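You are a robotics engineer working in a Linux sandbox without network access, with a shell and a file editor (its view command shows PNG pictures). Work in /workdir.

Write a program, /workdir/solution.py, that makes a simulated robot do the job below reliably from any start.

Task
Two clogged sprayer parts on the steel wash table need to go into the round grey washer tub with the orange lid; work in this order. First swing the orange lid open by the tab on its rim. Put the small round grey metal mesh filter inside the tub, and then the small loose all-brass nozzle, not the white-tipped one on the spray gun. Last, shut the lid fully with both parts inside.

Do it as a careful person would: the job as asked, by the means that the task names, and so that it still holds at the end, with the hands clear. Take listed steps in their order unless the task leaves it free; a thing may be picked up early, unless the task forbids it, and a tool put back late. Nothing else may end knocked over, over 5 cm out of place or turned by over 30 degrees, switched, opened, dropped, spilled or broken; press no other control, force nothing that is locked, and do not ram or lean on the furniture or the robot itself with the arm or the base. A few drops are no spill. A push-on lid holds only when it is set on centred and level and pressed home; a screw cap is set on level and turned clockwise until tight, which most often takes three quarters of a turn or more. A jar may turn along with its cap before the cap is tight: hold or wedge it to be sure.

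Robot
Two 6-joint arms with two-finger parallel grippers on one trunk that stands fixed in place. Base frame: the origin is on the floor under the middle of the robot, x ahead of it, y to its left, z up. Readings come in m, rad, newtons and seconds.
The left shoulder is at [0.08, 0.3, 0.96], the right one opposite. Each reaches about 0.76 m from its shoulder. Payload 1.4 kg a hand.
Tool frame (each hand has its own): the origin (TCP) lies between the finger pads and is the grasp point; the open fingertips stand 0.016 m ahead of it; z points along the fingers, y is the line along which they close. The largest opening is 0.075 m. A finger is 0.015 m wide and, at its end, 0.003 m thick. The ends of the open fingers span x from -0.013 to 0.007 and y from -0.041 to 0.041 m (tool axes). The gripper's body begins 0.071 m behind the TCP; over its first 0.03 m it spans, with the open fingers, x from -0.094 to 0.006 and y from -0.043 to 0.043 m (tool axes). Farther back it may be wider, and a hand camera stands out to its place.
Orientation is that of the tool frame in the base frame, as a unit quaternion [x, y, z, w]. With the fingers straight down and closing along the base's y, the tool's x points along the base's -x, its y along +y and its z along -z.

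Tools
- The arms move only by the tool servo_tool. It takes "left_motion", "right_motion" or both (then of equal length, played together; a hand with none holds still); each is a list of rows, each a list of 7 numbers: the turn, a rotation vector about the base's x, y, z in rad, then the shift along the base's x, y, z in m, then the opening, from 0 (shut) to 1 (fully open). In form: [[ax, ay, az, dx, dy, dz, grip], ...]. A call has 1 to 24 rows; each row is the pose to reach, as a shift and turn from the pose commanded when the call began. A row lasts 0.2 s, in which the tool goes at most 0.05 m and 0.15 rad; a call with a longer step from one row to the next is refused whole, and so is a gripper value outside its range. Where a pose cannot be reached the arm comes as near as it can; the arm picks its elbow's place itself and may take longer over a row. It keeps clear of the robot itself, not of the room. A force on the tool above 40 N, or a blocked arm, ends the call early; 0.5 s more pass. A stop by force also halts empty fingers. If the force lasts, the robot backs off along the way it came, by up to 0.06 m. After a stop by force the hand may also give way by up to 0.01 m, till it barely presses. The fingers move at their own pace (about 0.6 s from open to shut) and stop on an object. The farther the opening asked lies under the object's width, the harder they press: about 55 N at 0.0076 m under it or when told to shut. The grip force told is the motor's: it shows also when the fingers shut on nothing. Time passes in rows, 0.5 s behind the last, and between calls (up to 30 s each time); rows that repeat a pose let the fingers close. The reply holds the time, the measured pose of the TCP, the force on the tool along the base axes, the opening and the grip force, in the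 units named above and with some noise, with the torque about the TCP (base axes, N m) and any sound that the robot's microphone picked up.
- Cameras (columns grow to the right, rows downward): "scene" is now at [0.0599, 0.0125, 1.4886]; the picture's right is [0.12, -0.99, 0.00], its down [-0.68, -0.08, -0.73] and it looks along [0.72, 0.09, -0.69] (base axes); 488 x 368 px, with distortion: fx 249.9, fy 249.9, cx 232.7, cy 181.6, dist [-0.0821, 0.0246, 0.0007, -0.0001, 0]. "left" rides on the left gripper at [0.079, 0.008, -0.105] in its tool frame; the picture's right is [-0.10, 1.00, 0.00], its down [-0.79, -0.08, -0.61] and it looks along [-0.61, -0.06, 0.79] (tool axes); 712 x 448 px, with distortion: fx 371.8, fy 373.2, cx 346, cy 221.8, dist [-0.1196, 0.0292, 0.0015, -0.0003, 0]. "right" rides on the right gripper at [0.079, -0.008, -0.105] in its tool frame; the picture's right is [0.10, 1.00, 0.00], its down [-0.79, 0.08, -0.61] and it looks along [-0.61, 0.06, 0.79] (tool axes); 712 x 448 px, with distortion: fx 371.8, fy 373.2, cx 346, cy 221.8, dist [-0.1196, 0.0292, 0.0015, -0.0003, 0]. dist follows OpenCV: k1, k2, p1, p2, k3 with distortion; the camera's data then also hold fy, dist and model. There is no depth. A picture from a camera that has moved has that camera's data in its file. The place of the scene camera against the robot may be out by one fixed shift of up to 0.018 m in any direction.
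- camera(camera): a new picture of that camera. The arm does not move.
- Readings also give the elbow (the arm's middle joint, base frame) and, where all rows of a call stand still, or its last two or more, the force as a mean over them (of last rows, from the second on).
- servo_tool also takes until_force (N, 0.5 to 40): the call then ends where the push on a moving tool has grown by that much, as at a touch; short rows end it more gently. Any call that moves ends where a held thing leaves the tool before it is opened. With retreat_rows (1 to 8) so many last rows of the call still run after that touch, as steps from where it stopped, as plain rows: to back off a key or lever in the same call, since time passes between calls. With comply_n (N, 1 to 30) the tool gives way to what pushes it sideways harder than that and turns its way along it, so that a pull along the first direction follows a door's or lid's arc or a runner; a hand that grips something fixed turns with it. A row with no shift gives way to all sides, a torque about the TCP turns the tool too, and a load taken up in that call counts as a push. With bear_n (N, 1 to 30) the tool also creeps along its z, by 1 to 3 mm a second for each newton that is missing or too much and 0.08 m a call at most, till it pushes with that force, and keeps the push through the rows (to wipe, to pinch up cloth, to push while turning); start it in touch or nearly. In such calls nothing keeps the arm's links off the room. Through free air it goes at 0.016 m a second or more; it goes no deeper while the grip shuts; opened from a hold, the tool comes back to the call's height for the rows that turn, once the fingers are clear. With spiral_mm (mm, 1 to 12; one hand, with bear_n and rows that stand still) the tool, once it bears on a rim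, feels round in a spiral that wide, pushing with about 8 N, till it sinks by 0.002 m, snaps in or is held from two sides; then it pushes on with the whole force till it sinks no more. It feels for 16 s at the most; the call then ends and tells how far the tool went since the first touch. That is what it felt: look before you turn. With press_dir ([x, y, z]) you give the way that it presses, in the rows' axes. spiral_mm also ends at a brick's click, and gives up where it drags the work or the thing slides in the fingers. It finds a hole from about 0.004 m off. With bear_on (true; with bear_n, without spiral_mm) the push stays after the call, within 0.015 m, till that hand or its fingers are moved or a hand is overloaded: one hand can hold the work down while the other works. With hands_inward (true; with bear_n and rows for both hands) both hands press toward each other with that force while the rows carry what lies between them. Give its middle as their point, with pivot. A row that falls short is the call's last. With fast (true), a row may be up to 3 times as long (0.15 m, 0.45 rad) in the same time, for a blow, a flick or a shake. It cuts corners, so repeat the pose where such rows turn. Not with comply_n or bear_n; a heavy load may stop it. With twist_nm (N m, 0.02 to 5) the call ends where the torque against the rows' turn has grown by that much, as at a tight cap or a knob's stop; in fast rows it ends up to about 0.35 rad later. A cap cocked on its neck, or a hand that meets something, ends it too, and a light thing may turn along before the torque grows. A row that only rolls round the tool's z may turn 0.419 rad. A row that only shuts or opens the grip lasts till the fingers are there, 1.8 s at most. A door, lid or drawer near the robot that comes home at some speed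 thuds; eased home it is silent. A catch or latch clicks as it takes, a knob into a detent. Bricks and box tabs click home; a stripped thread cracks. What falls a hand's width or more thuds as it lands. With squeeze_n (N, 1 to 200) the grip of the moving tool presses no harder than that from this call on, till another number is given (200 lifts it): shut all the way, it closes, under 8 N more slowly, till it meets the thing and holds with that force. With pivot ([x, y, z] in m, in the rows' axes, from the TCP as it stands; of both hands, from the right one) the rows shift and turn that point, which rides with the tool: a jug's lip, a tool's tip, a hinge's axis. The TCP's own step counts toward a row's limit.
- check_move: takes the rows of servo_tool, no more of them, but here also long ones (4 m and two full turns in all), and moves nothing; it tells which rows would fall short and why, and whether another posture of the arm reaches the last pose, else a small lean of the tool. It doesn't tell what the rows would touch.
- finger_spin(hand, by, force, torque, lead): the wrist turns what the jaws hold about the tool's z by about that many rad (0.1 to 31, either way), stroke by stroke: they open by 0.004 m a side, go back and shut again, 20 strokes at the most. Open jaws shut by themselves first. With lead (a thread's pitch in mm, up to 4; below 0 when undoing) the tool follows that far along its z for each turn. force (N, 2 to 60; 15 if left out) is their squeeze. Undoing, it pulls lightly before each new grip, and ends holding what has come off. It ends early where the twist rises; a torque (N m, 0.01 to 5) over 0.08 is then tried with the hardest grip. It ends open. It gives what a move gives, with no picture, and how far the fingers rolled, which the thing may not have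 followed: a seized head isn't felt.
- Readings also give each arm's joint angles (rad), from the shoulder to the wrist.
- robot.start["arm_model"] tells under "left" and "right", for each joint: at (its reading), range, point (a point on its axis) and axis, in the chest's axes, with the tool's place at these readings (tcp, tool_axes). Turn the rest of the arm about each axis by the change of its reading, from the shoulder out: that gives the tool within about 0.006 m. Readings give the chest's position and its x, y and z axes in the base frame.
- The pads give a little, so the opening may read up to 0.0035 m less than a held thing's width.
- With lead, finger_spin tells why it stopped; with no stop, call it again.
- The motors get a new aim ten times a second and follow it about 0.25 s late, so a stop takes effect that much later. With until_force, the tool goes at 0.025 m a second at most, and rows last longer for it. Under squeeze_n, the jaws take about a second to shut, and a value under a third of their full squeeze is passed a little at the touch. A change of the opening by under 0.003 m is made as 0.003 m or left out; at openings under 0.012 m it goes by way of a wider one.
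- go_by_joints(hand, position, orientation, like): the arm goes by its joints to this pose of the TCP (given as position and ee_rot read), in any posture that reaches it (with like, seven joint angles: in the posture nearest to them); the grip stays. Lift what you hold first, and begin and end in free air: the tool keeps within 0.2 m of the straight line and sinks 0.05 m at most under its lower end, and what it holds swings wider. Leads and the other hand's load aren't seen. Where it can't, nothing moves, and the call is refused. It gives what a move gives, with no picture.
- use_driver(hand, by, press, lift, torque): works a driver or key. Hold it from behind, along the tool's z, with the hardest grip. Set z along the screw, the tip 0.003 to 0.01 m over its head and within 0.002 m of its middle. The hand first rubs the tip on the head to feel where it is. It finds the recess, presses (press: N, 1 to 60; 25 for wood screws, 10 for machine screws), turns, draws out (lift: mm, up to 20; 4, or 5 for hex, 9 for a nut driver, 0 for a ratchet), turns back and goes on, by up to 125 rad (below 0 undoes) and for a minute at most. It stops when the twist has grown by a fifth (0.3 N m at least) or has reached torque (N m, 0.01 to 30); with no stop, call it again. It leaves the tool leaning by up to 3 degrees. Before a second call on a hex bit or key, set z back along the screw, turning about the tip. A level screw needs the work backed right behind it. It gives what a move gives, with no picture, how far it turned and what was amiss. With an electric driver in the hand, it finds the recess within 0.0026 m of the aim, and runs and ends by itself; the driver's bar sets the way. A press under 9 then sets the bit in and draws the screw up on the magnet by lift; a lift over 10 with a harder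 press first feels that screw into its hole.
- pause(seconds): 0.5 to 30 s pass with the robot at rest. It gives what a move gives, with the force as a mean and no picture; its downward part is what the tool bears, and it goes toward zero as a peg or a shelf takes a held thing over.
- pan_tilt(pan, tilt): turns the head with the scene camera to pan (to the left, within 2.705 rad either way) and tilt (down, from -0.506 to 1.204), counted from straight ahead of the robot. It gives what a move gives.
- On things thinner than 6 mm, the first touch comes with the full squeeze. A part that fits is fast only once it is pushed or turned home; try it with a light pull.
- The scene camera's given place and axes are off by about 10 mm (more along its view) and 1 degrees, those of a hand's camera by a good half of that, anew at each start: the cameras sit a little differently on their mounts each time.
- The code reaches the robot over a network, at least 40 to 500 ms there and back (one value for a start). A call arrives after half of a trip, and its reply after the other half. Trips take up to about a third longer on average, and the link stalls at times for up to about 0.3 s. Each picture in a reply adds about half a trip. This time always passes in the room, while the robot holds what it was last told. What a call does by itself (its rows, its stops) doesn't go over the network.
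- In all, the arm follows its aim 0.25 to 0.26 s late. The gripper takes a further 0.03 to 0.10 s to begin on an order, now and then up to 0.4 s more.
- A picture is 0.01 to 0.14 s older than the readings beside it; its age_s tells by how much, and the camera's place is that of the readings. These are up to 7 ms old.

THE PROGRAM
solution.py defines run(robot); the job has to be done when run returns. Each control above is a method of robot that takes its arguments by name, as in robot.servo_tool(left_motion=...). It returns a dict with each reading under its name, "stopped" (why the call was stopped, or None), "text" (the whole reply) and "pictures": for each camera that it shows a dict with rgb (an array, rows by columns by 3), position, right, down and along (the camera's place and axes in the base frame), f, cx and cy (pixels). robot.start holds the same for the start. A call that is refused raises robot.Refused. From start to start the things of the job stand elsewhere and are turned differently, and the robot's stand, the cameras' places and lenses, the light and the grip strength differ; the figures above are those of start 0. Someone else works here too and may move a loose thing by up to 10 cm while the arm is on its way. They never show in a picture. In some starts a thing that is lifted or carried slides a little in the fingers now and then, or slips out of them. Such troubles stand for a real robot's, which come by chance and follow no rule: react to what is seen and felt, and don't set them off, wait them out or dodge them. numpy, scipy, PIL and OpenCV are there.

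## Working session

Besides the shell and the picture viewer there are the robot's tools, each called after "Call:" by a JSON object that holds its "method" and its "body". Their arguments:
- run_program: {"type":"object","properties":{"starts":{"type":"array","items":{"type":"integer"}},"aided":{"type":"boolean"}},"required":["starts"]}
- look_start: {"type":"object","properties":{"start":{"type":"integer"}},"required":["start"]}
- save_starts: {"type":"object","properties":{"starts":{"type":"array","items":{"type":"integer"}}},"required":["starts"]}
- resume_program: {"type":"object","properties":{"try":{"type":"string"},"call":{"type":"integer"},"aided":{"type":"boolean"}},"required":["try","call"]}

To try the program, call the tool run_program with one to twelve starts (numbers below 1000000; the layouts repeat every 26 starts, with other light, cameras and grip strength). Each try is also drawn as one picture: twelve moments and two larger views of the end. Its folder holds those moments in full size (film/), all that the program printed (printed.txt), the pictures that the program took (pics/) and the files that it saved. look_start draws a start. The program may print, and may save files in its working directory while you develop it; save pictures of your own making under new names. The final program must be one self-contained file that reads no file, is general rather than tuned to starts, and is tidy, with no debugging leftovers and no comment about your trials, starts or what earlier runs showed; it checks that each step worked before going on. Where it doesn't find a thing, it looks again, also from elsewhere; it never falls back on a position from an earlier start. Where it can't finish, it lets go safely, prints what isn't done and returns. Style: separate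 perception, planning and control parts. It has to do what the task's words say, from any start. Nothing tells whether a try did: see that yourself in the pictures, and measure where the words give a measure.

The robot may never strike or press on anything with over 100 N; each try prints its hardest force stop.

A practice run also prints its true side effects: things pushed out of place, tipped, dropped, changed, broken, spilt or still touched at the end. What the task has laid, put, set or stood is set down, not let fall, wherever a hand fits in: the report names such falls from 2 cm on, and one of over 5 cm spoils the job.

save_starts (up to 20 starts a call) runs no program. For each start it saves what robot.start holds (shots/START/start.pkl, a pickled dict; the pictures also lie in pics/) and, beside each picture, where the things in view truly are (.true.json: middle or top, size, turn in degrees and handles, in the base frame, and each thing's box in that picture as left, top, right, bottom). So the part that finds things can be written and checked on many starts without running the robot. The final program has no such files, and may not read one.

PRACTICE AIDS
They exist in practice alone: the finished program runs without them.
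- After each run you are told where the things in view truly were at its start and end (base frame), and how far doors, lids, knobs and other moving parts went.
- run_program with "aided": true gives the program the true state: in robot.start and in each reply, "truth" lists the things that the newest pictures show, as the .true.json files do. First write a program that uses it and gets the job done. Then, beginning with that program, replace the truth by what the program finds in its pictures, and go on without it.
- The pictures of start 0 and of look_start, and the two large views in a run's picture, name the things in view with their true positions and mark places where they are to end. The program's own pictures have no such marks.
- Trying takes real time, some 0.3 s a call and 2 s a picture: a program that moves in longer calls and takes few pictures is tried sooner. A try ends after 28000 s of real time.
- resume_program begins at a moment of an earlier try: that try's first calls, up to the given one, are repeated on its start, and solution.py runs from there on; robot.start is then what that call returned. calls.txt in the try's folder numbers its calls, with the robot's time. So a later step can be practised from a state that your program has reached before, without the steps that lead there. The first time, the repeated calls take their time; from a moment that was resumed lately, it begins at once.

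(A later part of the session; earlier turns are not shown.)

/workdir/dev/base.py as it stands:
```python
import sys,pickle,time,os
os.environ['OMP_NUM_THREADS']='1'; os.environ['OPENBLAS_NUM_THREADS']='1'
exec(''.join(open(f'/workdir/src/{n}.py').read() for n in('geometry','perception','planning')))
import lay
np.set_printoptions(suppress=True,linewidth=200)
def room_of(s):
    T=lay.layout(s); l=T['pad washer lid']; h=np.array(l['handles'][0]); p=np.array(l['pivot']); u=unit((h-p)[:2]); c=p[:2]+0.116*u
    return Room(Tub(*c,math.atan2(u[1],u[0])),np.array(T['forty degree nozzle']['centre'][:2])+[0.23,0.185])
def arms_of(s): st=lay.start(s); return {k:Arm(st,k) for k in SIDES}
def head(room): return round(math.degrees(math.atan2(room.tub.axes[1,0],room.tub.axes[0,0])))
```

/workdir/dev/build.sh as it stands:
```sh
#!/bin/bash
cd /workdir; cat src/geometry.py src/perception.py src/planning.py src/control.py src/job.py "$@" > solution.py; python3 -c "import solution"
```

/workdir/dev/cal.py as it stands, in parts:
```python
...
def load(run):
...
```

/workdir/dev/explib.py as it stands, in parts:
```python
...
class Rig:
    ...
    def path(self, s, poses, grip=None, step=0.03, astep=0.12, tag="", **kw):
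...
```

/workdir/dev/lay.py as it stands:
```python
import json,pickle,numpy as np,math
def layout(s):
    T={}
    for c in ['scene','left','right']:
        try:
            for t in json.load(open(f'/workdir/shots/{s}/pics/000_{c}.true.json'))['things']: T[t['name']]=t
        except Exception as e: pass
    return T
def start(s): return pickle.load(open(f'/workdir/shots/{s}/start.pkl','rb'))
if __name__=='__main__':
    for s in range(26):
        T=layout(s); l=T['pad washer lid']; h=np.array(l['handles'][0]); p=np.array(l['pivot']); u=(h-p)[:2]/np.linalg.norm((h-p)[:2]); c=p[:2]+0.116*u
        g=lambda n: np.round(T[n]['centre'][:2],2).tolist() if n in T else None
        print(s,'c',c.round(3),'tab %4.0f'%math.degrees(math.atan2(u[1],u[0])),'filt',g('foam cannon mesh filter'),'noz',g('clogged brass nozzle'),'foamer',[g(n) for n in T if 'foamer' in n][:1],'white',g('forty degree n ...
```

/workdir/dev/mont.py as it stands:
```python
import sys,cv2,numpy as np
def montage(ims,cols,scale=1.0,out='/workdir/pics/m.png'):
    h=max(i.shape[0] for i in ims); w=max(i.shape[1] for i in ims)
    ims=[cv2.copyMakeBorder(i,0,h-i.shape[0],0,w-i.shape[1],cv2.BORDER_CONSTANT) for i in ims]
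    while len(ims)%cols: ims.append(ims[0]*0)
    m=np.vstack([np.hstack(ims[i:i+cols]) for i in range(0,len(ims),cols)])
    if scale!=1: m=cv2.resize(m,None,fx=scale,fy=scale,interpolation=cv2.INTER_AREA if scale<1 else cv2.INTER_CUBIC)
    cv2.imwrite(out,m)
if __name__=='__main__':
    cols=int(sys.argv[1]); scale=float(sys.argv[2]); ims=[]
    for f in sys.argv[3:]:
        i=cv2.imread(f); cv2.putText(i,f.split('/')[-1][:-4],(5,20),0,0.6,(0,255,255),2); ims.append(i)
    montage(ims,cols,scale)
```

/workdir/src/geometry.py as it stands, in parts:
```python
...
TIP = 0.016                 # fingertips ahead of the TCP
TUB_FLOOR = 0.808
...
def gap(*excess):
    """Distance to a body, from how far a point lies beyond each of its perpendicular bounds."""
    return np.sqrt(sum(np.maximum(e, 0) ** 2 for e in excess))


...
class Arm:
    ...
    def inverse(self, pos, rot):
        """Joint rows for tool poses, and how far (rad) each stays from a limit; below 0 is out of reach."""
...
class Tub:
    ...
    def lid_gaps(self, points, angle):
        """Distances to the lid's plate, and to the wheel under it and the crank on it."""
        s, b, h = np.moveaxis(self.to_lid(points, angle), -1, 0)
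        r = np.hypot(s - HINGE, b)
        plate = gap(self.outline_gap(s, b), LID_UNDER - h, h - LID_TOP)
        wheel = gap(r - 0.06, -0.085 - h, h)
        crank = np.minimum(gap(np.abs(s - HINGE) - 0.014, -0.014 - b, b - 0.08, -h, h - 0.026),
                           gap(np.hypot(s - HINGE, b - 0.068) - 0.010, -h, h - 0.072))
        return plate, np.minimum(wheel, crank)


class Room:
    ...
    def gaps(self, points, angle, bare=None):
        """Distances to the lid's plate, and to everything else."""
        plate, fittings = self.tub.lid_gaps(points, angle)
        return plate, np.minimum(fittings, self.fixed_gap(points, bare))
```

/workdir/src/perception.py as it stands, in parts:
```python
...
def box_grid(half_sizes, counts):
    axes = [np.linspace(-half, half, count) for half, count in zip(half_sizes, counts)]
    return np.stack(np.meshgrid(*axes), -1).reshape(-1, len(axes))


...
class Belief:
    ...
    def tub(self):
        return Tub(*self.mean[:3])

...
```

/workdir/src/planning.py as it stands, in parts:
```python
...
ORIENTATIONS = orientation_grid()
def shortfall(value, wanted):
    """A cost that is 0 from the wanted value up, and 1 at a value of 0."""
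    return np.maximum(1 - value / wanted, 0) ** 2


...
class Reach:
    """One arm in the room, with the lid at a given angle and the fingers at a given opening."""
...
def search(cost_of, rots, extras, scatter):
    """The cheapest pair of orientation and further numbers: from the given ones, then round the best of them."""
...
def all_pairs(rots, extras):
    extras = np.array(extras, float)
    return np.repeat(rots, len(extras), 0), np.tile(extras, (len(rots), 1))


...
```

View /workdir/pics/m.png

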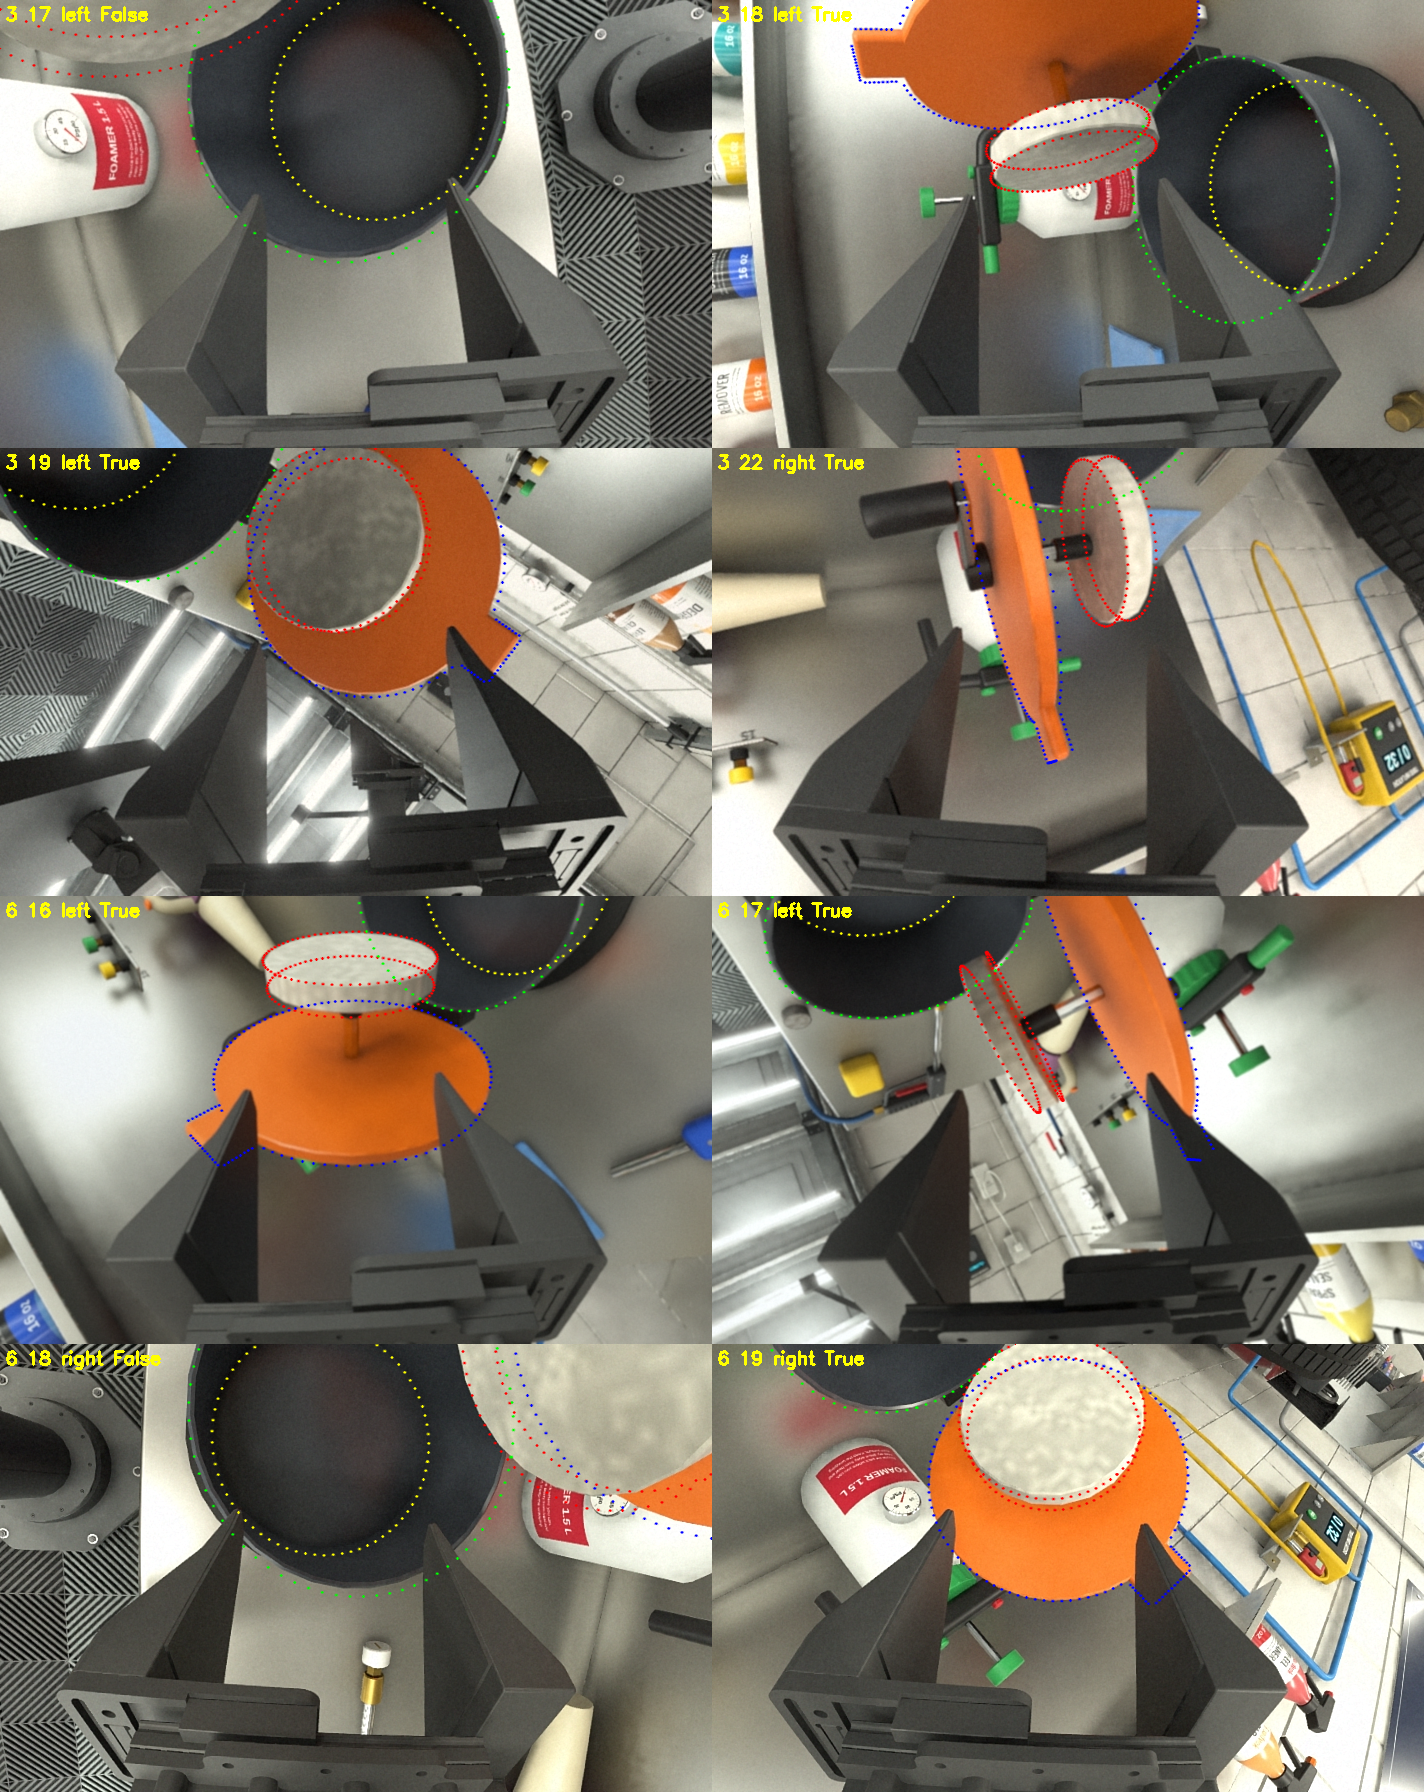

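```bash
cd /workdir && python3 dev/lay.py && python3 -c "
import sys; sys.path.insert(0,'dev'); import lay,json
T=lay.layout(4)
for k,v in T.items(): print(json.dumps(v)[:420])
" && cat dev/t_flick3.py dev/t_place.py dev/t_stroke.py
```

```text
0 c [ 0.575 -0.028] tab -178 filt [0.56, -0.21] noz None foamer [] white [0.64, -0.28] blow [0.6, 0.3]
1 c [0.523 0.067] tab   15 filt [0.44, -0.12] noz [0.47, 0.26] foamer [] white [0.59, -0.18] blow [0.55, 0.4]
2 c [0.512 0.054] tab   -3 filt [0.42, -0.15] noz [0.45, 0.21] foamer [] white [0.59, -0.18] blow [0.55, 0.4]
3 c [ 0.561 -0.017] tab  100 filt [0.44, -0.26] noz [0.46, 0.17] foamer [] white [0.64, -0.24] blow [0.6, 0.35]
4 c [ 0.534 -0.078] tab    1 filt [0.34, -0.37] noz [0.49, 0.18] foamer [[0.76, -0.1]] white [0.54, -0.28] blow [0.5, 0.3]
5 c [0.484 0.021] tab   93 filt [0.39, -0.27] noz [0.44, 0.26] foamer [] white [0.59, -0.18] blow [0.55, 0.4]
6 c [0.523 0.021] tab -151 filt [0.4, -0.18] noz [0.43, 0.29] foamer [] white [0.59, -0.18] blow [0.55, 0.4]
7 c [0.534 0.03 ] tab  -92 filt [0.43, -0.21] noz [0.39, 0.23] foamer [] white [0.59, -0.24] blow [0.55, 0.35]
8 c [0.493 0.161] tab   -1 filt [0.48, -0.09] noz [0.52, 0.34] foamer [] white [0.59, -0.14] blow [0.55, 0.45]
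9 c [ 0.608 -0.003] tab  -78 filt [0.45, -0.24] noz [0.6, 0.26] foamer [] white [0.64, -0.18] blow [0.6, 0.4]
10 c [0.585 0.041] tab   80 filt [0.4, -0.28] noz [0.49, 0.22] foamer [] white [0.59, -0.18] blow [0.55, 0.4]
11 c [ 0.579 -0.033] tab   80 filt [0.41, -0.17] noz [0.47, 0.15] foamer [] white [0.59, -0.24] blow [0.55, 0.35]
12 c [ 0.544 -0.021] tab    0 filt [0.45, -0.23] noz None foamer [] white [0.64, -0.18] blow [0.6, 0.4]
13 c [ 0.549 -0.007] tab  -90 filt [0.37, -0.13] noz [0.34, 0.23] foamer [[0.76, -0.05]] white [0.54, -0.24] blow [0.5, 0.35]
14 c [0.592 0.005] tab   94 filt [0.45, -0.16] noz [0.47, 0.16] foamer [] white [0.64, -0.18] blow [0.6, 0.4]
15 c [ 0.557 -0.046] tab -172 filt [0.41, -0.28] noz [0.42, 0.17] foamer [] white [0.59, -0.24] blow [0.55, 0.35]
16 c [0.481 0.018] tab -106 filt [0.42, -0.17] noz [0.46, 0.21] foamer [[0.76, -0.05]] white [0.54, -0.24] blow [0.5, 0.35]
17 c [ 0.601 -0.067] tab -168 filt [0.46, -0.31] noz None foamer [] white [0.64, -0.24] blow [0.6, 0.35]
18 c [ 0.518 -0.075] tab  180 filt [0.5, -0.27] noz [0.47, 0.09] foamer [] white [0.59, -0.28] blow [0.55, 0.3]
19 c [0.581 0.038] tab   -1 filt None noz None foamer [] white [0.64, -0.18] blow [0.6, 0.4]
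20 c [0.539 0.011] tab  176 filt [0.46, -0.19] noz [0.41, 0.21] foamer [] white [0.59, -0.24] blow [0.55, 0.35]
21 c [ 0.536 -0.004] tab   96 filt [0.39, -0.24] noz None foamer [] white [0.59, -0.24] blow [0.55, 0.35]
22 c [0.53  0.036] tab   99 filt [0.34, -0.16] noz [0.5, 0.22] foamer [] white [0.54, -0.18] blow [0.5, 0.4]
23 c [ 0.572 -0.049] tab  -97 filt [0.44, -0.32] noz [0.55, 0.22] foamer [] white [0.64, -0.24] blow [0.6, 0.35]
24 c [0.549 0.094] tab   79 filt [0.39, -0.18] noz [0.56, 0.3] foamer [] white [0.59, -0.14] blow [0.55, 0.45]
25 c [ 0.54  -0.026] tab  176 filt None noz [0.37, 0.15] foamer [[0.76, -0.1]] white [0.54, -0.28] blow [0.5, 0.3]
{"name": "pad washer lid", "centre": [0.539, -0.078, 0.917], "handles": [[0.66, -0.076, 0.917]], "moves": "turns", "axis": [0.02, -1.0, 0.0], "pivot": [0.418, -0.08, 0.914], "now": -0.0, "shut_open": [0.0, 95.0], "box": [511, 330, 718, 468]}
{"name": "foam cannon mesh filter", "centre": [0.341, -0.372, 0.808], "size": [0.032, 0.031, 0.016], "yaw": -169.0, "tilt": 0, "foot_top_z": [0.8, 0.816], "box": [153, -26, 234, 48]}
{"name": "pad washer", "centre": [0.532, -0.078, 0.855], "size": [0.234, 0.239, 0.11], "yaw": 91.0, "tilt": 0, "foot_top_z": [0.8, 0.91], "box": [491, 168, 719, 441]}
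{"name": "clogged brass nozzle", "centre": [0.492, 0.18, 0.817], "size": [0.026, 0.023, 0.034], "yaw": -81.0, "tilt": 0, "foot_top_z": [0.8, 0.834]}
{"name": "air blow gun", "centre": [0.5, 0.302, 0.812], "size": [0.024, 0.165, 0.22], "yaw": 61.0, "tilt": 90, "foot_top_z": [0.8, 0.824], "handles": [[0.41, 0.31, 0.812]]}
{"name": "air blow gun trigger", "centre": [0.462, 0.295, 0.812], "handles": [[0.463, 0.309, 0.812]], "moves": "turns", "axis": [0.0, 0.0, 1.0], "pivot": [0.46, 0.261, 0.812], "now": -0.0, "shut_open": [0.0, 18.0]}
{"name": "forty degree nozzle", "centre": [0.54, -0.285, 0.816], "size": [0.028, 0.027, 0.03], "yaw": 90.0, "tilt": 90, "foot_top_z": [0.802, 0.83], "box": [332, 291, 374, 330]}
{"name": "wash sponge", "centre": [0.4, -0.48, 0.817], "corners": [[0.372, -0.433, 0.821], [0.372, -0.527, 0.821], [0.428, -0.527, 0.821], [0.428, -0.433, 0.821]], "top_z": 0.835, "box": [-28, 58, 122, 192]}
{"name": "pad washer crank", "centre": [0.533, -0.041, 0.945], "handles": [[0.533, -0.01, 0.965]], "moves": "turns", "axis": [0.0, 0.0, 1.0], "pivot": [0.534, -0.078, 0.923], "now": -0.0, "shut_open": [0.0, 360.0], "box": [664, 430, 715, 458]}
{"name": "spray gun", "centre": [0.477, -0.495, 0.816], "size": [0.032, 0.165, 0.39], "yaw": 86.0, "tilt": 90, "foot_top_z": [0.8, 0.832], "handles": [[0.47, -0.67, 0.816]], "box": [-29, 266, 333, 332]}
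{"name": "microfiber towel", "centre": [0.775, 0.24, 0.803], "corners": [[0.689, 0.326, 0.801], [0.692, 0.157, 0.801], [0.861, 0.153, 0.801], [0.856, 0.327, 0.812]], "top_z": 0.812, "own_corners": [[0.861, 0.153, 0.801], [0.862, 0.16, 0.803], [0.857, 0.159, 0.804], [0.853, 0.157, 0.806]], "lies_open": 0.27}
{"name": "pump foamer", "centre": [0.762, -0.1, 0.907], "size": [0.136, 0.148, 0.215], "yaw": -90.0, "tilt": 0, "foot_top_z": [0.8, 1.015]}
{"name": "foamer head", "centre": [0.77, -0.104, 0.992], "size": [0.229, 0.08, 0.116], "yaw": -90.0, "tilt": 0, "foot_top_z": [0.934, 1.049]}
{"name": "foamer thumb trigger", "centre": [0.77, -0.14, 1.053], "handles": [[0.77, -0.14, 1.056]], "moves": "slides", "axis": [0.0, 0.0, -1.0], "now": -0.0, "shut_open": [0.0, 0.003]}
from t_flick import *
import sys
O=orientations(2000,36)
def touch2(tub,R,sign,spot,w):
    L=tub.lid_axes(0).T@R
    b=fine[:,:3]*[1,sign,1]-[-0.002,0,TIP]; rad=fine[:,3]
    if w==0: b=np.vstack([b,b*[1,-1,1]]); rad=np.r_[rad,rad]
    rel=b@L.transpose(0,2,1); H=[]
    for ds,db in[(0,0),(.004,0),(-.004,0),(0,.004),(0,-.004)]:
        d=tub.outline_gap(rel[...,0]+spot[0]+ds,rel[...,1]+spot[1]+db); H.append(np.where(d<rad,rel[...,2]+np.sqrt(np.maximum(rad**2-d*d,0)),-1).max(1))
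    slope=np.hypot(H[1]-H[2],H[3]-H[4])/0.008
    tip=tub.from_lid(np.c_[np.tile(spot,(len(R),1)),LID_UNDER-H[0]],0)
    return tip-R@[-0.002,sign*w/2,TIP],np.degrees(np.arctan(slope))
def search(room,st):
    res=[]
    for side in SIDES:
        arm=Arm(st,side)
        for sign,w in((1,JAW),(-1,JAW),(1,0)):
            f1,f2,rest=hand_balls(side,w); hb=np.vstack([f1,f2,rest] if sign>0 else [f2,f1,rest]); n=len(f1)
            R=O[arm.inverse(room.tub.from_lid([0.241,0,0],0)-O@[0,sign*w/2,TIP],O)[1]>0]
            for spot in [(0.243,0),(0.243,.01),(0.243,-.01)]:
                p,up=touch2(room.tub,R,sign,spot,w); q,sl=arm.inverse(p,R); ok=np.nonzero((sl>0.05)&(up<45))[0]
                if not len(ok): continue
                cl=np.full(len(ok),1.);sl=sl[ok]
                for dz in(0,-0.02):
                    q,s2=arm.inverse(p[ok]+dz*UP,R[ok]); sl=np.minimum(sl,s2)
                    c,r=arm.balls(q,hb); pl,ot=room.gaps(c,0); pl[:,:n][:,f1[:,2]>-0.025]=1
                    if w==0: pl[:,n:2*n][:,f1[:,2]>-0.025]=1
                    cl=np.minimum(cl,(np.minimum(pl,ot)-r).min(1))
                sl=np.minimum(sl,arm.inverse(p[ok]+0.04*UP,R[ok])[1])
                for k in np.nonzero(sl>0.05)[0]: res.append((cl[k],up[ok[k]],side,sign,w,spot,sl[k],R[ok[k]].copy()))
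    return res
def show(res,lims=(15,30,45)):
    for lim in lims:
        c=[r for r in res if r[1]<lim]
        if c:
            r=max(c,key=lambda r:r[0]); print('   <%d'%lim,'cl %.1f slope %.0f'%(r[0]*1000,r[1]),*r[2:6],'slack %.2f'%r[6],r[7][:,2].round(2),r[7][:,0].round(2))
for s in (4,12,19):
    room=room_of(s); st=lay.start(s); print('layout',s); show(search(room,st))
room=room_of(19); c=room.tub.middle
for d,a in [((0,0),15),((0,0),25),((-0.025,0),0),((-0.025,0),15),((-0.04,0),0),((-0.02,0.02),22),((0,0),45)]:
    room.tub=Tub(c[0]+d[0],c[1]+d[1],math.radians(a)); print(d,a); show(search(room,st),(30,))
from t_flick import *
import sys
O=orientations(900,24); O=O[O[:,2,2]<-0.45]
def place(room,arm,ang,z,width):
    hb=np.vstack(hand_balls(arm.side,width)); best=(-1,)
    for a in np.arange(-0.06,0.061,0.02):
      for b in np.arange(-0.06,0.061,0.02):
        if math.hypot(a,b)>0.07: continue
        p=room.tub.middle+room.tub.axes@[a,b,z]; P=p-O[:,:,2]*0.008
        q,sl=arm.inverse(P,O); ok=np.nonzero(sl>0.06)[0]
        if not len(ok): continue
        c,r=arm.balls(q[ok],hb); pl,ot=room.gaps(c,ang); d=np.minimum(pl,ot)-r; d[:,:2*31][:,np.r_[hb[:62,2]>-0.015]]+=0.02; cl=d.min(1); k=cl.argmax()
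        if cl[k]>best[0]: best=(cl[k],a,b,sl[ok[k]],O[ok[k]].copy())
    return best
if __name__=='__main__':
  print(len(finger_balls()))
  for s in (0,17,9,10,14,23,1,2,4,8,12,19):
    room=room_of(s); st=lay.start(s)
    for side in SIDES:
        out=[]
        for z in(0.83,0.855):
            b=place(room,Arm(st,side),math.radians(88),z,0.045)
            out.append('none' if len(b)<2 else 'cl %5.1f at %.2f %.2f sl %.2f z %s x %s'%(b[0]*1000,*b[1:4],b[4][:,2].round(1),b[4][:,0].round(1)))
        print(s,side[0],' | '.join(out))
from base import *
a=arms_of(0)['left']; q=a.at+0.3; assert np.allclose(a.inverse(*a.forward(q))[0],q,atol=0.02),a.inverse(*a.forward(q))[0]-q
for s in map(int,sys.argv[1:]):
    room=room_of(s); arms=arms_of(s); t0=time.time(); f=plan_flick(arms,room); R=Reach(f.touch.arm,room,0,JAW)
    out='%d %d flick %s%d c%.1f cl%.0f z%s'%(s,head(room),f.touch.arm.side[0],f.touch.finger,f.cost,1000*f.touch.clearance(R,np.array([f.joints(room.tub),f.joints(room.tub,RUN_UP)])).min(),f.pose(room.tub)[1][:,2].round(1))
    for a,b in((5,88),(88,2)):
        a,b=math.radians(a),math.radians(b)
        for _ in range(3):
            P=plan_stroke(arms,room,a,b)
            if not P: out+=' | NONE from %d'%math.degrees(a); break
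            t=P[0].touch; cl=[t.clearance(Reach(t.arm,room,p.angle,t.width),p.joints(room.tub))[0] for p in P]
            out+=' | %s%d %.0f>%.0f c%.1f cl%.0f'%(t.arm.side[0],t.finger,math.degrees(a),math.degrees(P[-1].angle),P[-1].cost,min(cl)*1000); a=P[-1].angle
            if abs(a-b)<0.01: break
    print(out,'%.0fs'%(time.time()-t0),flush=True)
```

```bash
cd /workdir && python3 dev/mont.py 3 1 shots/{2,4,8,12,19,1}/pics/000_scene.png; cat runs/012_start1/printed.txt | head -20; tail -5 runs/012_start1/calls.txt | cut -c1-300
```

```text
94 150.8 s camera
95 152.7 s servo_tool
96 152.9 s camera
97 155.8 s servo_tool
98 155.9 s camera
```

View /workdir/pics/m.png

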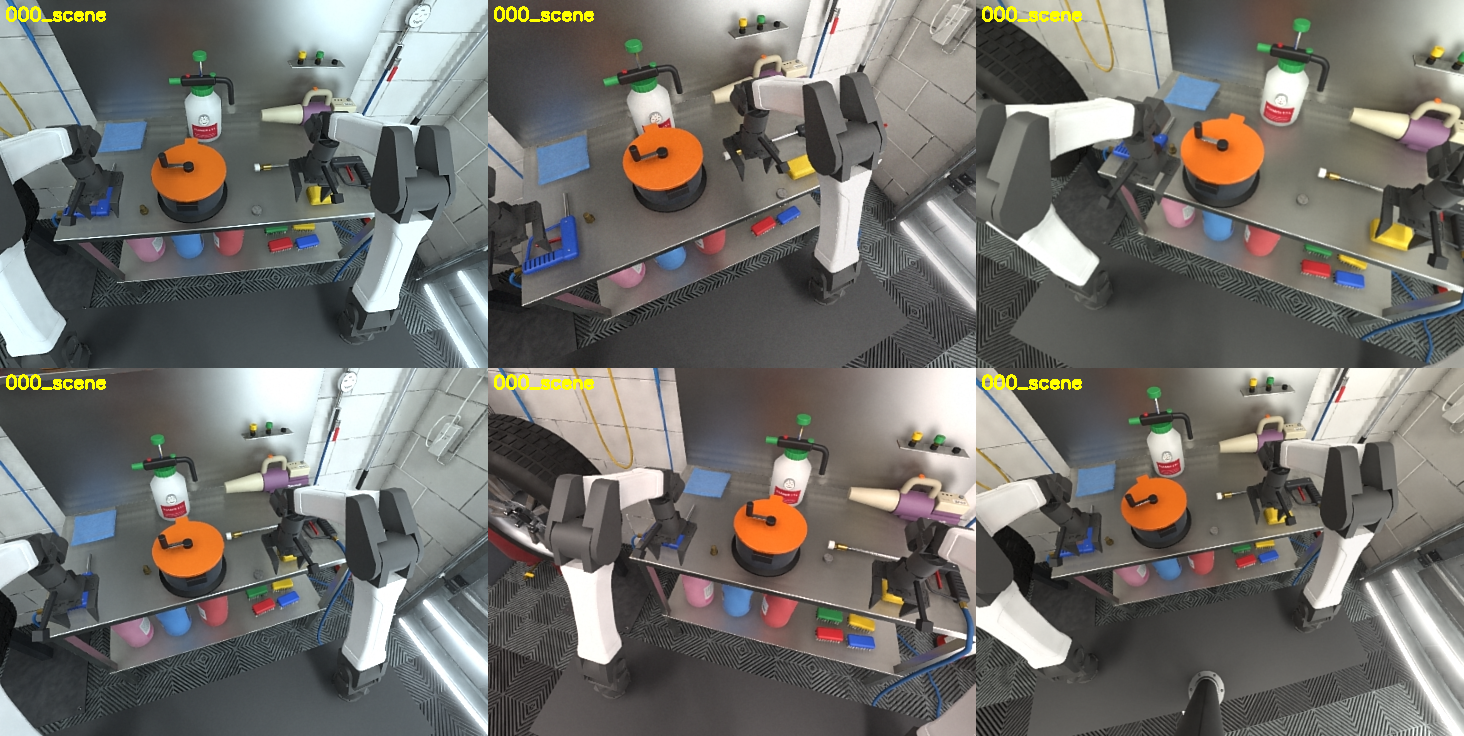

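```bash
cd /workdir && cat > dev/v4.py <<'EOF'
import sys; sys.path.insert(0,'/workdir/dev')
from base import *
from mont import montage
ims=[]
for s in (19,3,7,25):
    L=pickle.load(open(f'/workdir/runs/011_start{s}/log.pkl','rb'))
    for e in L:
        if e.get('tag')=='part':
            T=e['truth']; T=T['things'] if isinstance(T,dict) else T
            for t in T:
                if t['name'] in('foam cannon mesh filter','clogged brass nozzle') and 'box' in t:
                    l,tp,r,b=t['box']; cx,cy=(l+r)//2,(tp+b)//2
                    im=cv2.copyMakeBorder(e['pic']['rgb'][...,::-1],200,200,200,200,0)[cy+200-60:cy+200+60,cx+200-60:cx+200+60]
                    if im.shape[:2]==(120,120) and e['cam']!='scene': ims.append(cv2.resize(im,None,fx=2,fy=2,interpolation=cv2.INTER_CUBIC)); print(s,e['cam'],t['name'][:8],t['size'],t['box'])
montage(ims,6)
EOF
python3 dev/v4.py; python3 -c "
import sys; sys.path.insert(0,'dev'); import lay
for s in range(26):
    T=lay.layout(s); print([T[n]['size'] for n in ('foam cannon mesh filter','clogged brass nozzle','pad washer') if n in T],end=' ')
"
```

```text
[[0.032, 0.031, 0.016], [0.234, 0.239, 0.11]] [[0.032, 0.031, 0.016], [0.026, 0.023, 0.034], [0.234, 0.239, 0.11]] [[0.032, 0.031, 0.016], [0.026, 0.023, 0.034], [0.234, 0.239, 0.11]] [[0.032, 0.031, 0.016], [0.026, 0.023, 0.034], [0.234, 0.239, 0.11]] [[0.032, 0.031, 0.016], [0.026, 0.023, 0.034], [0.234, 0.239, 0.11]] [[0.032, 0.031, 0.016], [0.026, 0.023, 0.034], [0.234, 0.239, 0.11]] [[0.032, 0.031, 0.016], [0.026, 0.023, 0.034], [0.234, 0.239, 0.11]] [[0.032, 0.031, 0.016], [0.026, 0.023, 0.034], [0.234, 0.239, 0.11]] [[0.032, 0.031, 0.016], [0.026, 0.023, 0.034], [0.234, 0.239, 0.11]] [[0.032, 0.031, 0.016], [0.026, 0.023, 0.034], [0.234, 0.239, 0.11]] [[0.032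, 0.031, 0.016], [0.026, 0.023, 0.034], [0.234, 0.239, 0.11]] [[0.032, 0.031, 0.016], [0.026, 0.023, 0.034], [0.234, 0.239, 0.11]] [[0.032, 0.031, 0.016], [0.234, 0.239, 0.11]] [[0.032, 0.031, 0.016], [0.026, 0.023, 0.034], [0.234, 0.239, 0.11]] [[0.032, 0.031, 0.016], [0.026, 0.023, 0.034], [0.234, 0.239, 0.11]] [[0.032, 0.031, 0.016], [0.026, 0.023, 0.034], [0.234, 0.239, 0.11]] [[0.032, 0.031, 0.016], [0.026, 0.023, 0.034], [0.234, 0.239, 0.11]] [[0.032, 0.031, 0.016], [0.234, 0.239, 0.11]] [[0.032, 0.031, 0.016], [0.026, 0.023, 0.034], [0.234, 0.239, 0.11]] [[0.234, 0.239, 0.11]] [[0.032, 0.031, 0.016], [0.026, 0.023, 0.034], [0.234, 0.239, 0.11]] [[0.032, 0.031, 0.016], [0.234, 0.239, 0.11]] [[0.032, 0.031, 0.016], [0.026, 0.023, 0.034], [0.234, 0.239, 0.11]] [[0.032, 0.031, 0.016], [0.026, 0.023, 0.034], [0.234, 0.239, 0.11]] [[0.032, 0.031, 0.016], [0.026, 0.023, 0.034], [0.234, 0.239, 0.11]] [[0.026, 0.023, 0.034], [0.234, 0.239, 0.11]] Traceback (most recent call last):
  File "/workdir/dev/v4.py", line 15, in <module>
    montage(ims,6)
    ~~~~~~~^^^^^^^
  File "/workdir/dev/mont.py", line 3, in montage
    h=max(i.shape[0] for i in ims); w=max(i.shape[1] for i in ims)
ValueError: max() iterable argument is empty
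```

View /workdir/pics/m.png

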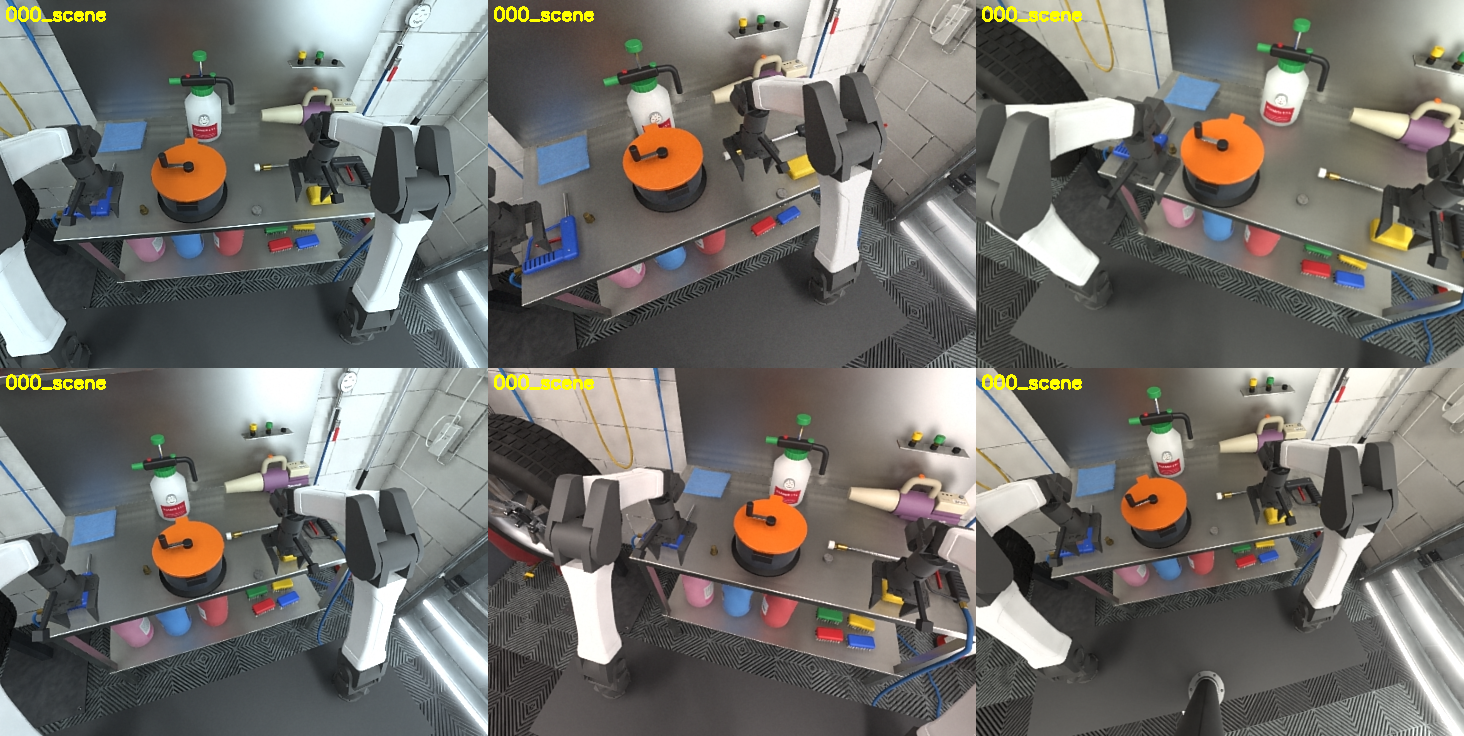

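```bash
cd /workdir && cat > dev/v4.py <<'EOF'
import sys; sys.path.insert(0,'/workdir/dev')
from base import *
from mont import montage
ims=[]
for s in (19,3,7,25):
    L=pickle.load(open(f'/workdir/runs/011_start{s}/log.pkl','rb'))
    P=[e for e in L if e.get('tag')=='part']; print(s,len(P),[e['cam'] for e in P])
    ims+=[e['pic']['rgb'][:330,106:586,::-1] for e in P][:4]
print(P[0]['truth'] if not isinstance(P[0]['truth'],dict) else list(P[0]['truth'].items())[:2])
montage(ims,4,0.9)
EOF
python3 dev/v4.py | cut -c1-700
```

```text
19 2 ['right', 'right']
3 4 ['left', 'left', 'right', 'right']
7 4 ['left', 'left', 'right', 'right']
25 4 ['left', 'left', 'right', 'right']
[{'name': 'pad washer lid', 'centre': [0.535, -0.026, 0.917], 'handles': [[0.414, -0.017, 0.917]], 'moves': 'turns', 'axis': [0.07, 1.0, 0.0], 'pivot': [0.656, -0.034, 0.914], 'now': -0.0, 'shut_open': [0.0, 95.0]}, {'name': 'foam cannon mesh filter', 'centre': [0.498, -0.189, 0.808], 'size': [0.032, 0.031, 0.016], 'yaw': -117.0, 'tilt': 0, 'foot_top_z': [0.8, 0.816]}, {'name': 'pad washer', 'centre': [0.542, -0.026, 0.855], 'size': [0.234, 0.239, 0.11], 'yaw': -94.0, 'tilt': 0, 'foot_top_z': [0.8, 0.91]}, {'name': 'clogged brass nozzle', 'centre': [0.367, 0.152, 0.817], 'size': [0.026, 0.023, 0.034], 'yaw': 139.0, 'tilt': 0, 'foot_top_z': [0.8, 0.834]}, {'name': 'air blow gun', 'centre': [0
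```

View /workdir/pics/m.png

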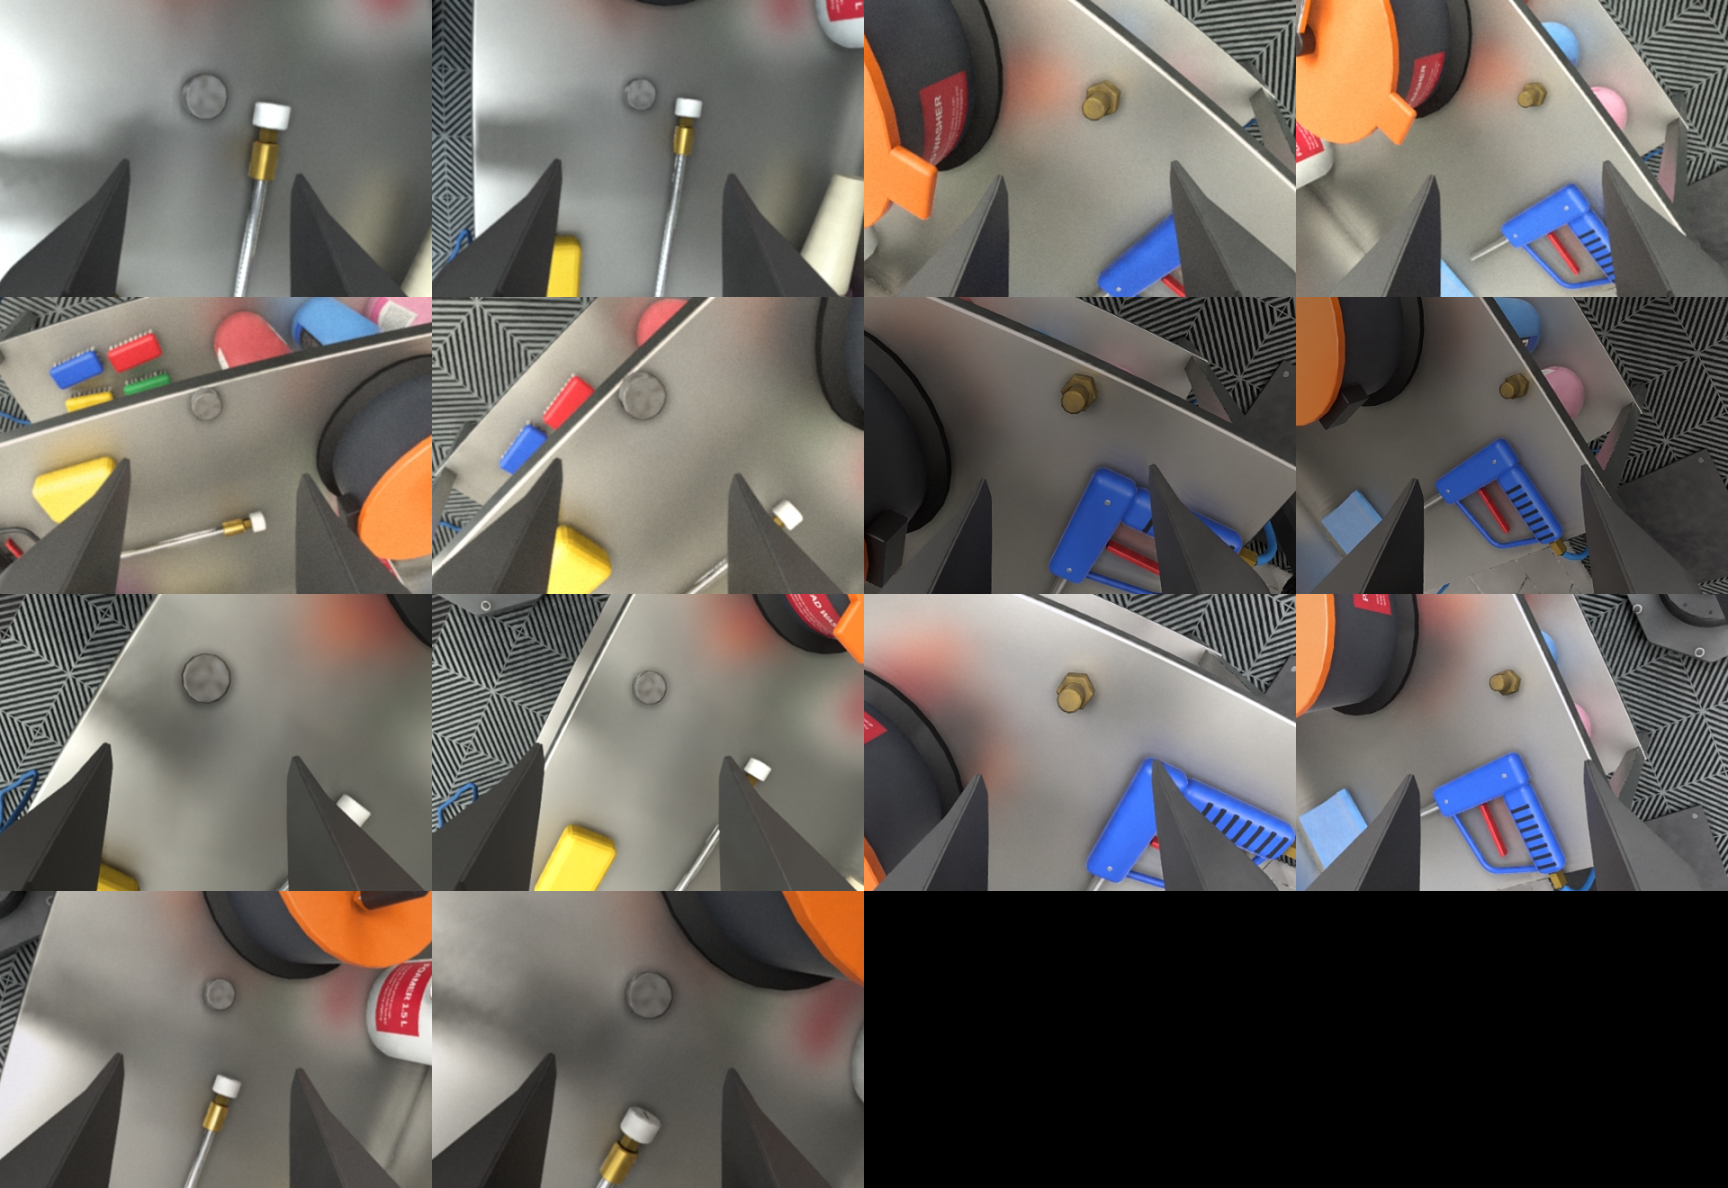

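```bash
cd /workdir && python3 - <<'EOF'
import re
p='src/geometry.py'; s=open(p).read()
s=s.replace("wheel = gap(r - 0.06, -0.085 - h, h)","wheel = np.minimum(gap(r - 0.06, np.abs(h + 0.075) - 0.01), gap(r - 0.009, -0.085 - h, h))")
open(p,'w').write(s)
EOF
cat > dev/t_dep.py <<'EOF'
from base import *
def plan(arm,room,ang,over,tiltw=1.0):
    reach=Reach(arm,room,ang,0.042); tub=room.tub
    def parts(rots,ex):
        pos=tub.middle+np.c_[ex[:,:2],TUB_FLOOR+np.abs(ex[:,2])]-rots@[-0.003,0,TIP+over]
        q,sl=arm.inverse(pos,rots); ok=(sl>0.04)&(np.hypot(ex[:,0],ex[:,1])<0.072); cl=np.full(len(q),-1.)
        if ok.any():
            g=np.minimum(*reach.gaps(q[ok])); g[:,reach.ends[0]]+=0.015; cl[ok]=g.min(1)
        return cl,sl,ok
    def cost(rots,ex):
        cl,sl,ok=parts(rots,ex)
        c=6*shortfall(cl,0.016)+shortfall(sl,0.25)+(np.abs(ex[:,2])/0.022)**2+tiltw*(rots[:,2,1]/0.45)**2
        return np.where(ok,c,np.inf)
    g=box_grid([0.05,0.05],[5,5]); g=g[np.hypot(*g.T)<0.06]
    R=ORIENTATIONS[(ORIENTATIONS[:,2,2]<-0.55)&(np.abs(ORIENTATIONS[:,2,1])<0.6)]
    c,r,e=search(cost,*all_pairs(R,np.c_[g,0*g[:,0]+0.012]),0.008)
    if r is None: return 'none'
    cl,sl,_=parts(r[None],e[None])
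    return 'c%4.1f cl%3.0f fall%3.0f sl%.2f up%s'%(c,cl[0]*1000,abs(e[2])*1000,sl[0],r[2].round(1))
if __name__=='__main__':
  for s in map(int,sys.argv[2:]):
    room=room_of(s); arms=arms_of(s); a=math.radians(float(sys.argv[1])); t=time.time()
    print('%2d %4d'%(s,head(room)),'R filt',plan(arms['right'],room,a,0.001),'| L noz',plan(arms['left'],room,a,0.016),'%.0fs'%(time.time()-t),flush=True)
EOF
cd dev; python3 t_dep.py 93 $(seq 0 12) > /tmp/a & python3 t_dep.py 93 $(seq 13 25) > /tmp/b; wait; cat /tmp/a /tmp/b | sort -k2 -n
```

```text
 0 -178 R filt c 0.7 cl 13 fall 16 sl0.38 up[-0.5  0.1 -0.9] | L noz c 0.2 cl 13 fall  4 sl0.24 up[-0.5 -0.  -0.9] 1s
15 -172 R filt c 0.9 cl 10 fall  2 sl0.18 up[ 0.4 -0.2 -0.9] | L noz c 0.2 cl 15 fall  4 sl0.22 up[-0.4 -0.1 -0.9] 1s
17 -168 R filt c 1.0 cl 13 fall 17 sl0.37 up[-0.5 -0.1 -0.9] | L noz c 1.5 cl 13 fall 20 sl0.11 up[-0.6 -0.1 -0.8] 1s
 6 -151 R filt c 1.1 cl 12 fall 18 sl0.50 up[-0.5  0.2 -0.9] | L noz c 0.0 cl 16 fall  0 sl0.33 up[-0.3 -0.  -0.9] 1s
16 -106 R filt c 0.1 cl 15 fall  4 sl0.34 up[ 0.4  0.1 -0.9] | L noz c 0.0 cl 17 fall  0 sl0.36 up[-0.2 -0.  -1. ] 2s
23  -97 R filt c 0.3 cl 16 fall  6 sl0.23 up[ 0.4  0.2 -0.9] | L noz c 0.9 cl 12 fall 11 sl0.17 up[-0.5 -0.2 -0.8] 1s
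 7  -92 R filt c 0.3 cl 16 fall  6 sl0.26 up[ 0.4  0.2 -0.9] | L noz c 0.0 cl 16 fall  1 sl0.26 up[-0.3  0.  -0.9] 1s
13  -90 R filt c 0.2 cl 17 fall  6 sl0.22 up[ 0.4  0.2 -0.9] | L noz c 0.3 cl 14 fall  4 sl0.17 up[-0.4 -0.1 -0.9] 1s
 9  -78 R filt c 1.2 cl 14 fall 17 sl0.15 up[-0.4  0.3 -0.9] | L noz c 1.7 cl  8 fall 10 sl0.16 up[-0.6  0.1 -0.8] 1s
 2   -3 R filt c 1.0 cl 14 fall 19 sl0.14 up[-0.5 -0.  -0.9] | L noz c 1.2 cl  9 fall  8 sl0.33 up[-0.6 -0.  -0.8] 2s
 8   -1 R filt c 2.8 cl  7 fall 19 sl0.23 up[-0.6 -0.  -0.8] | L noz c 1.0 cl 10 fall 11 sl0.32 up[-0.6 -0.  -0.8] 1s
19   -1 R filt c 3.3 cl  6 fall 21 sl0.14 up[-0.7 -0.  -0.7] | L noz c 3.5 cl  5 fall 19 sl0.29 up[-0.7  0.  -0.7] 1s
12    0 R filt c 2.4 cl 10 fall 22 sl0.17 up[-0.5 -0.3 -0.8] | L noz c 1.6 cl  9 fall 13 sl0.15 up[-0.6 -0.  -0.8] 1s
 4    1 R filt c 2.5 cl  8 fall 19 sl0.36 up[-0.6  0.  -0.8] | L noz c 1.8 cl 10 fall 11 sl0.11 up[-0.5 -0.3 -0.8] 1s
 1   15 R filt c 6.8 cl  2 fall 26 sl0.25 up[-0.6  0.3 -0.7] | L noz c 0.0 cl 16 fall  3 sl0.35 up[-0.4 -0.1 -0.9] 1s
24   79 R filt c 3.1 cl  7 fall 21 sl0.11 up[-0.6  0.2 -0.8] | L noz c 0.0 cl 19 fall  0 sl0.32 up[-0.3 -0.  -1. ] 1s
10   80 R filt c 2.8 cl  7 fall 18 sl0.18 up[-0.6  0.1 -0.8] | L noz c 0.1 cl 15 fall  2 sl0.23 up[-0.4 -0.  -0.9] 1s
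11   80 R filt c 0.8 cl 13 fall 17 sl0.24 up[-0.5  0.  -0.9] | L noz c 0.3 cl 14 fall  5 sl0.17 up[-0.5 -0.1 -0.9] 1s
 5   93 R filt c 0.1 cl 16 fall  3 sl0.18 up[ 0.4  0.  -0.9] | L noz c 0.0 cl 16 fall  1 sl0.46 up[-0.4  0.  -0.9] 1s
14   94 R filt c 1.3 cl 14 fall 21 sl0.13 up[-0.5  0.  -0.9] | L noz c 0.2 cl 14 fall  6 sl0.24 up[-0.5  0.1 -0.9] 1s
21   96 R filt c 0.3 cl 14 fall  9 sl0.28 up[-0.3 -0.  -0.9] | L noz c 0.0 cl 16 fall  0 sl0.28 up[-0.4  0.1 -0.9] 1s
22   99 R filt c 0.5 cl 14 fall 12 sl0.23 up[-0.4  0.1 -0.9] | L noz c 0.0 cl 16 fall  0 sl0.30 up[-0.4  0.  -0.9] 1s
 3  100 R filt c 0.4 cl 14 fall 11 sl0.25 up[-0.4 -0.  -0.9] | L noz c 0.2 cl 15 fall  5 sl0.25 up[-0.4 -0.1 -0.9] 1s
20  176 R filt c 0.5 cl 12 fall  8 sl0.27 up[-0.4 -0.1 -0.9] | L noz c 0.1 cl 14 fall  2 sl0.40 up[-0.5  0.1 -0.9] 1s
25  176 R filt c 0.5 cl 15 fall 11 sl0.29 up[ 0.4 -0.2 -0.9] | L noz c 0.2 cl 14 fall  6 sl0.24 up[-0.5  0.  -0.9] 1s
18  180 R filt c 0.0 cl 15 fall  2 sl0.31 up[ 0.4 -0.  -0.9] | L noz c 0.2 cl 16 fall 10 sl0.20 up[-0.5 -0.  -0.9] 1s
```

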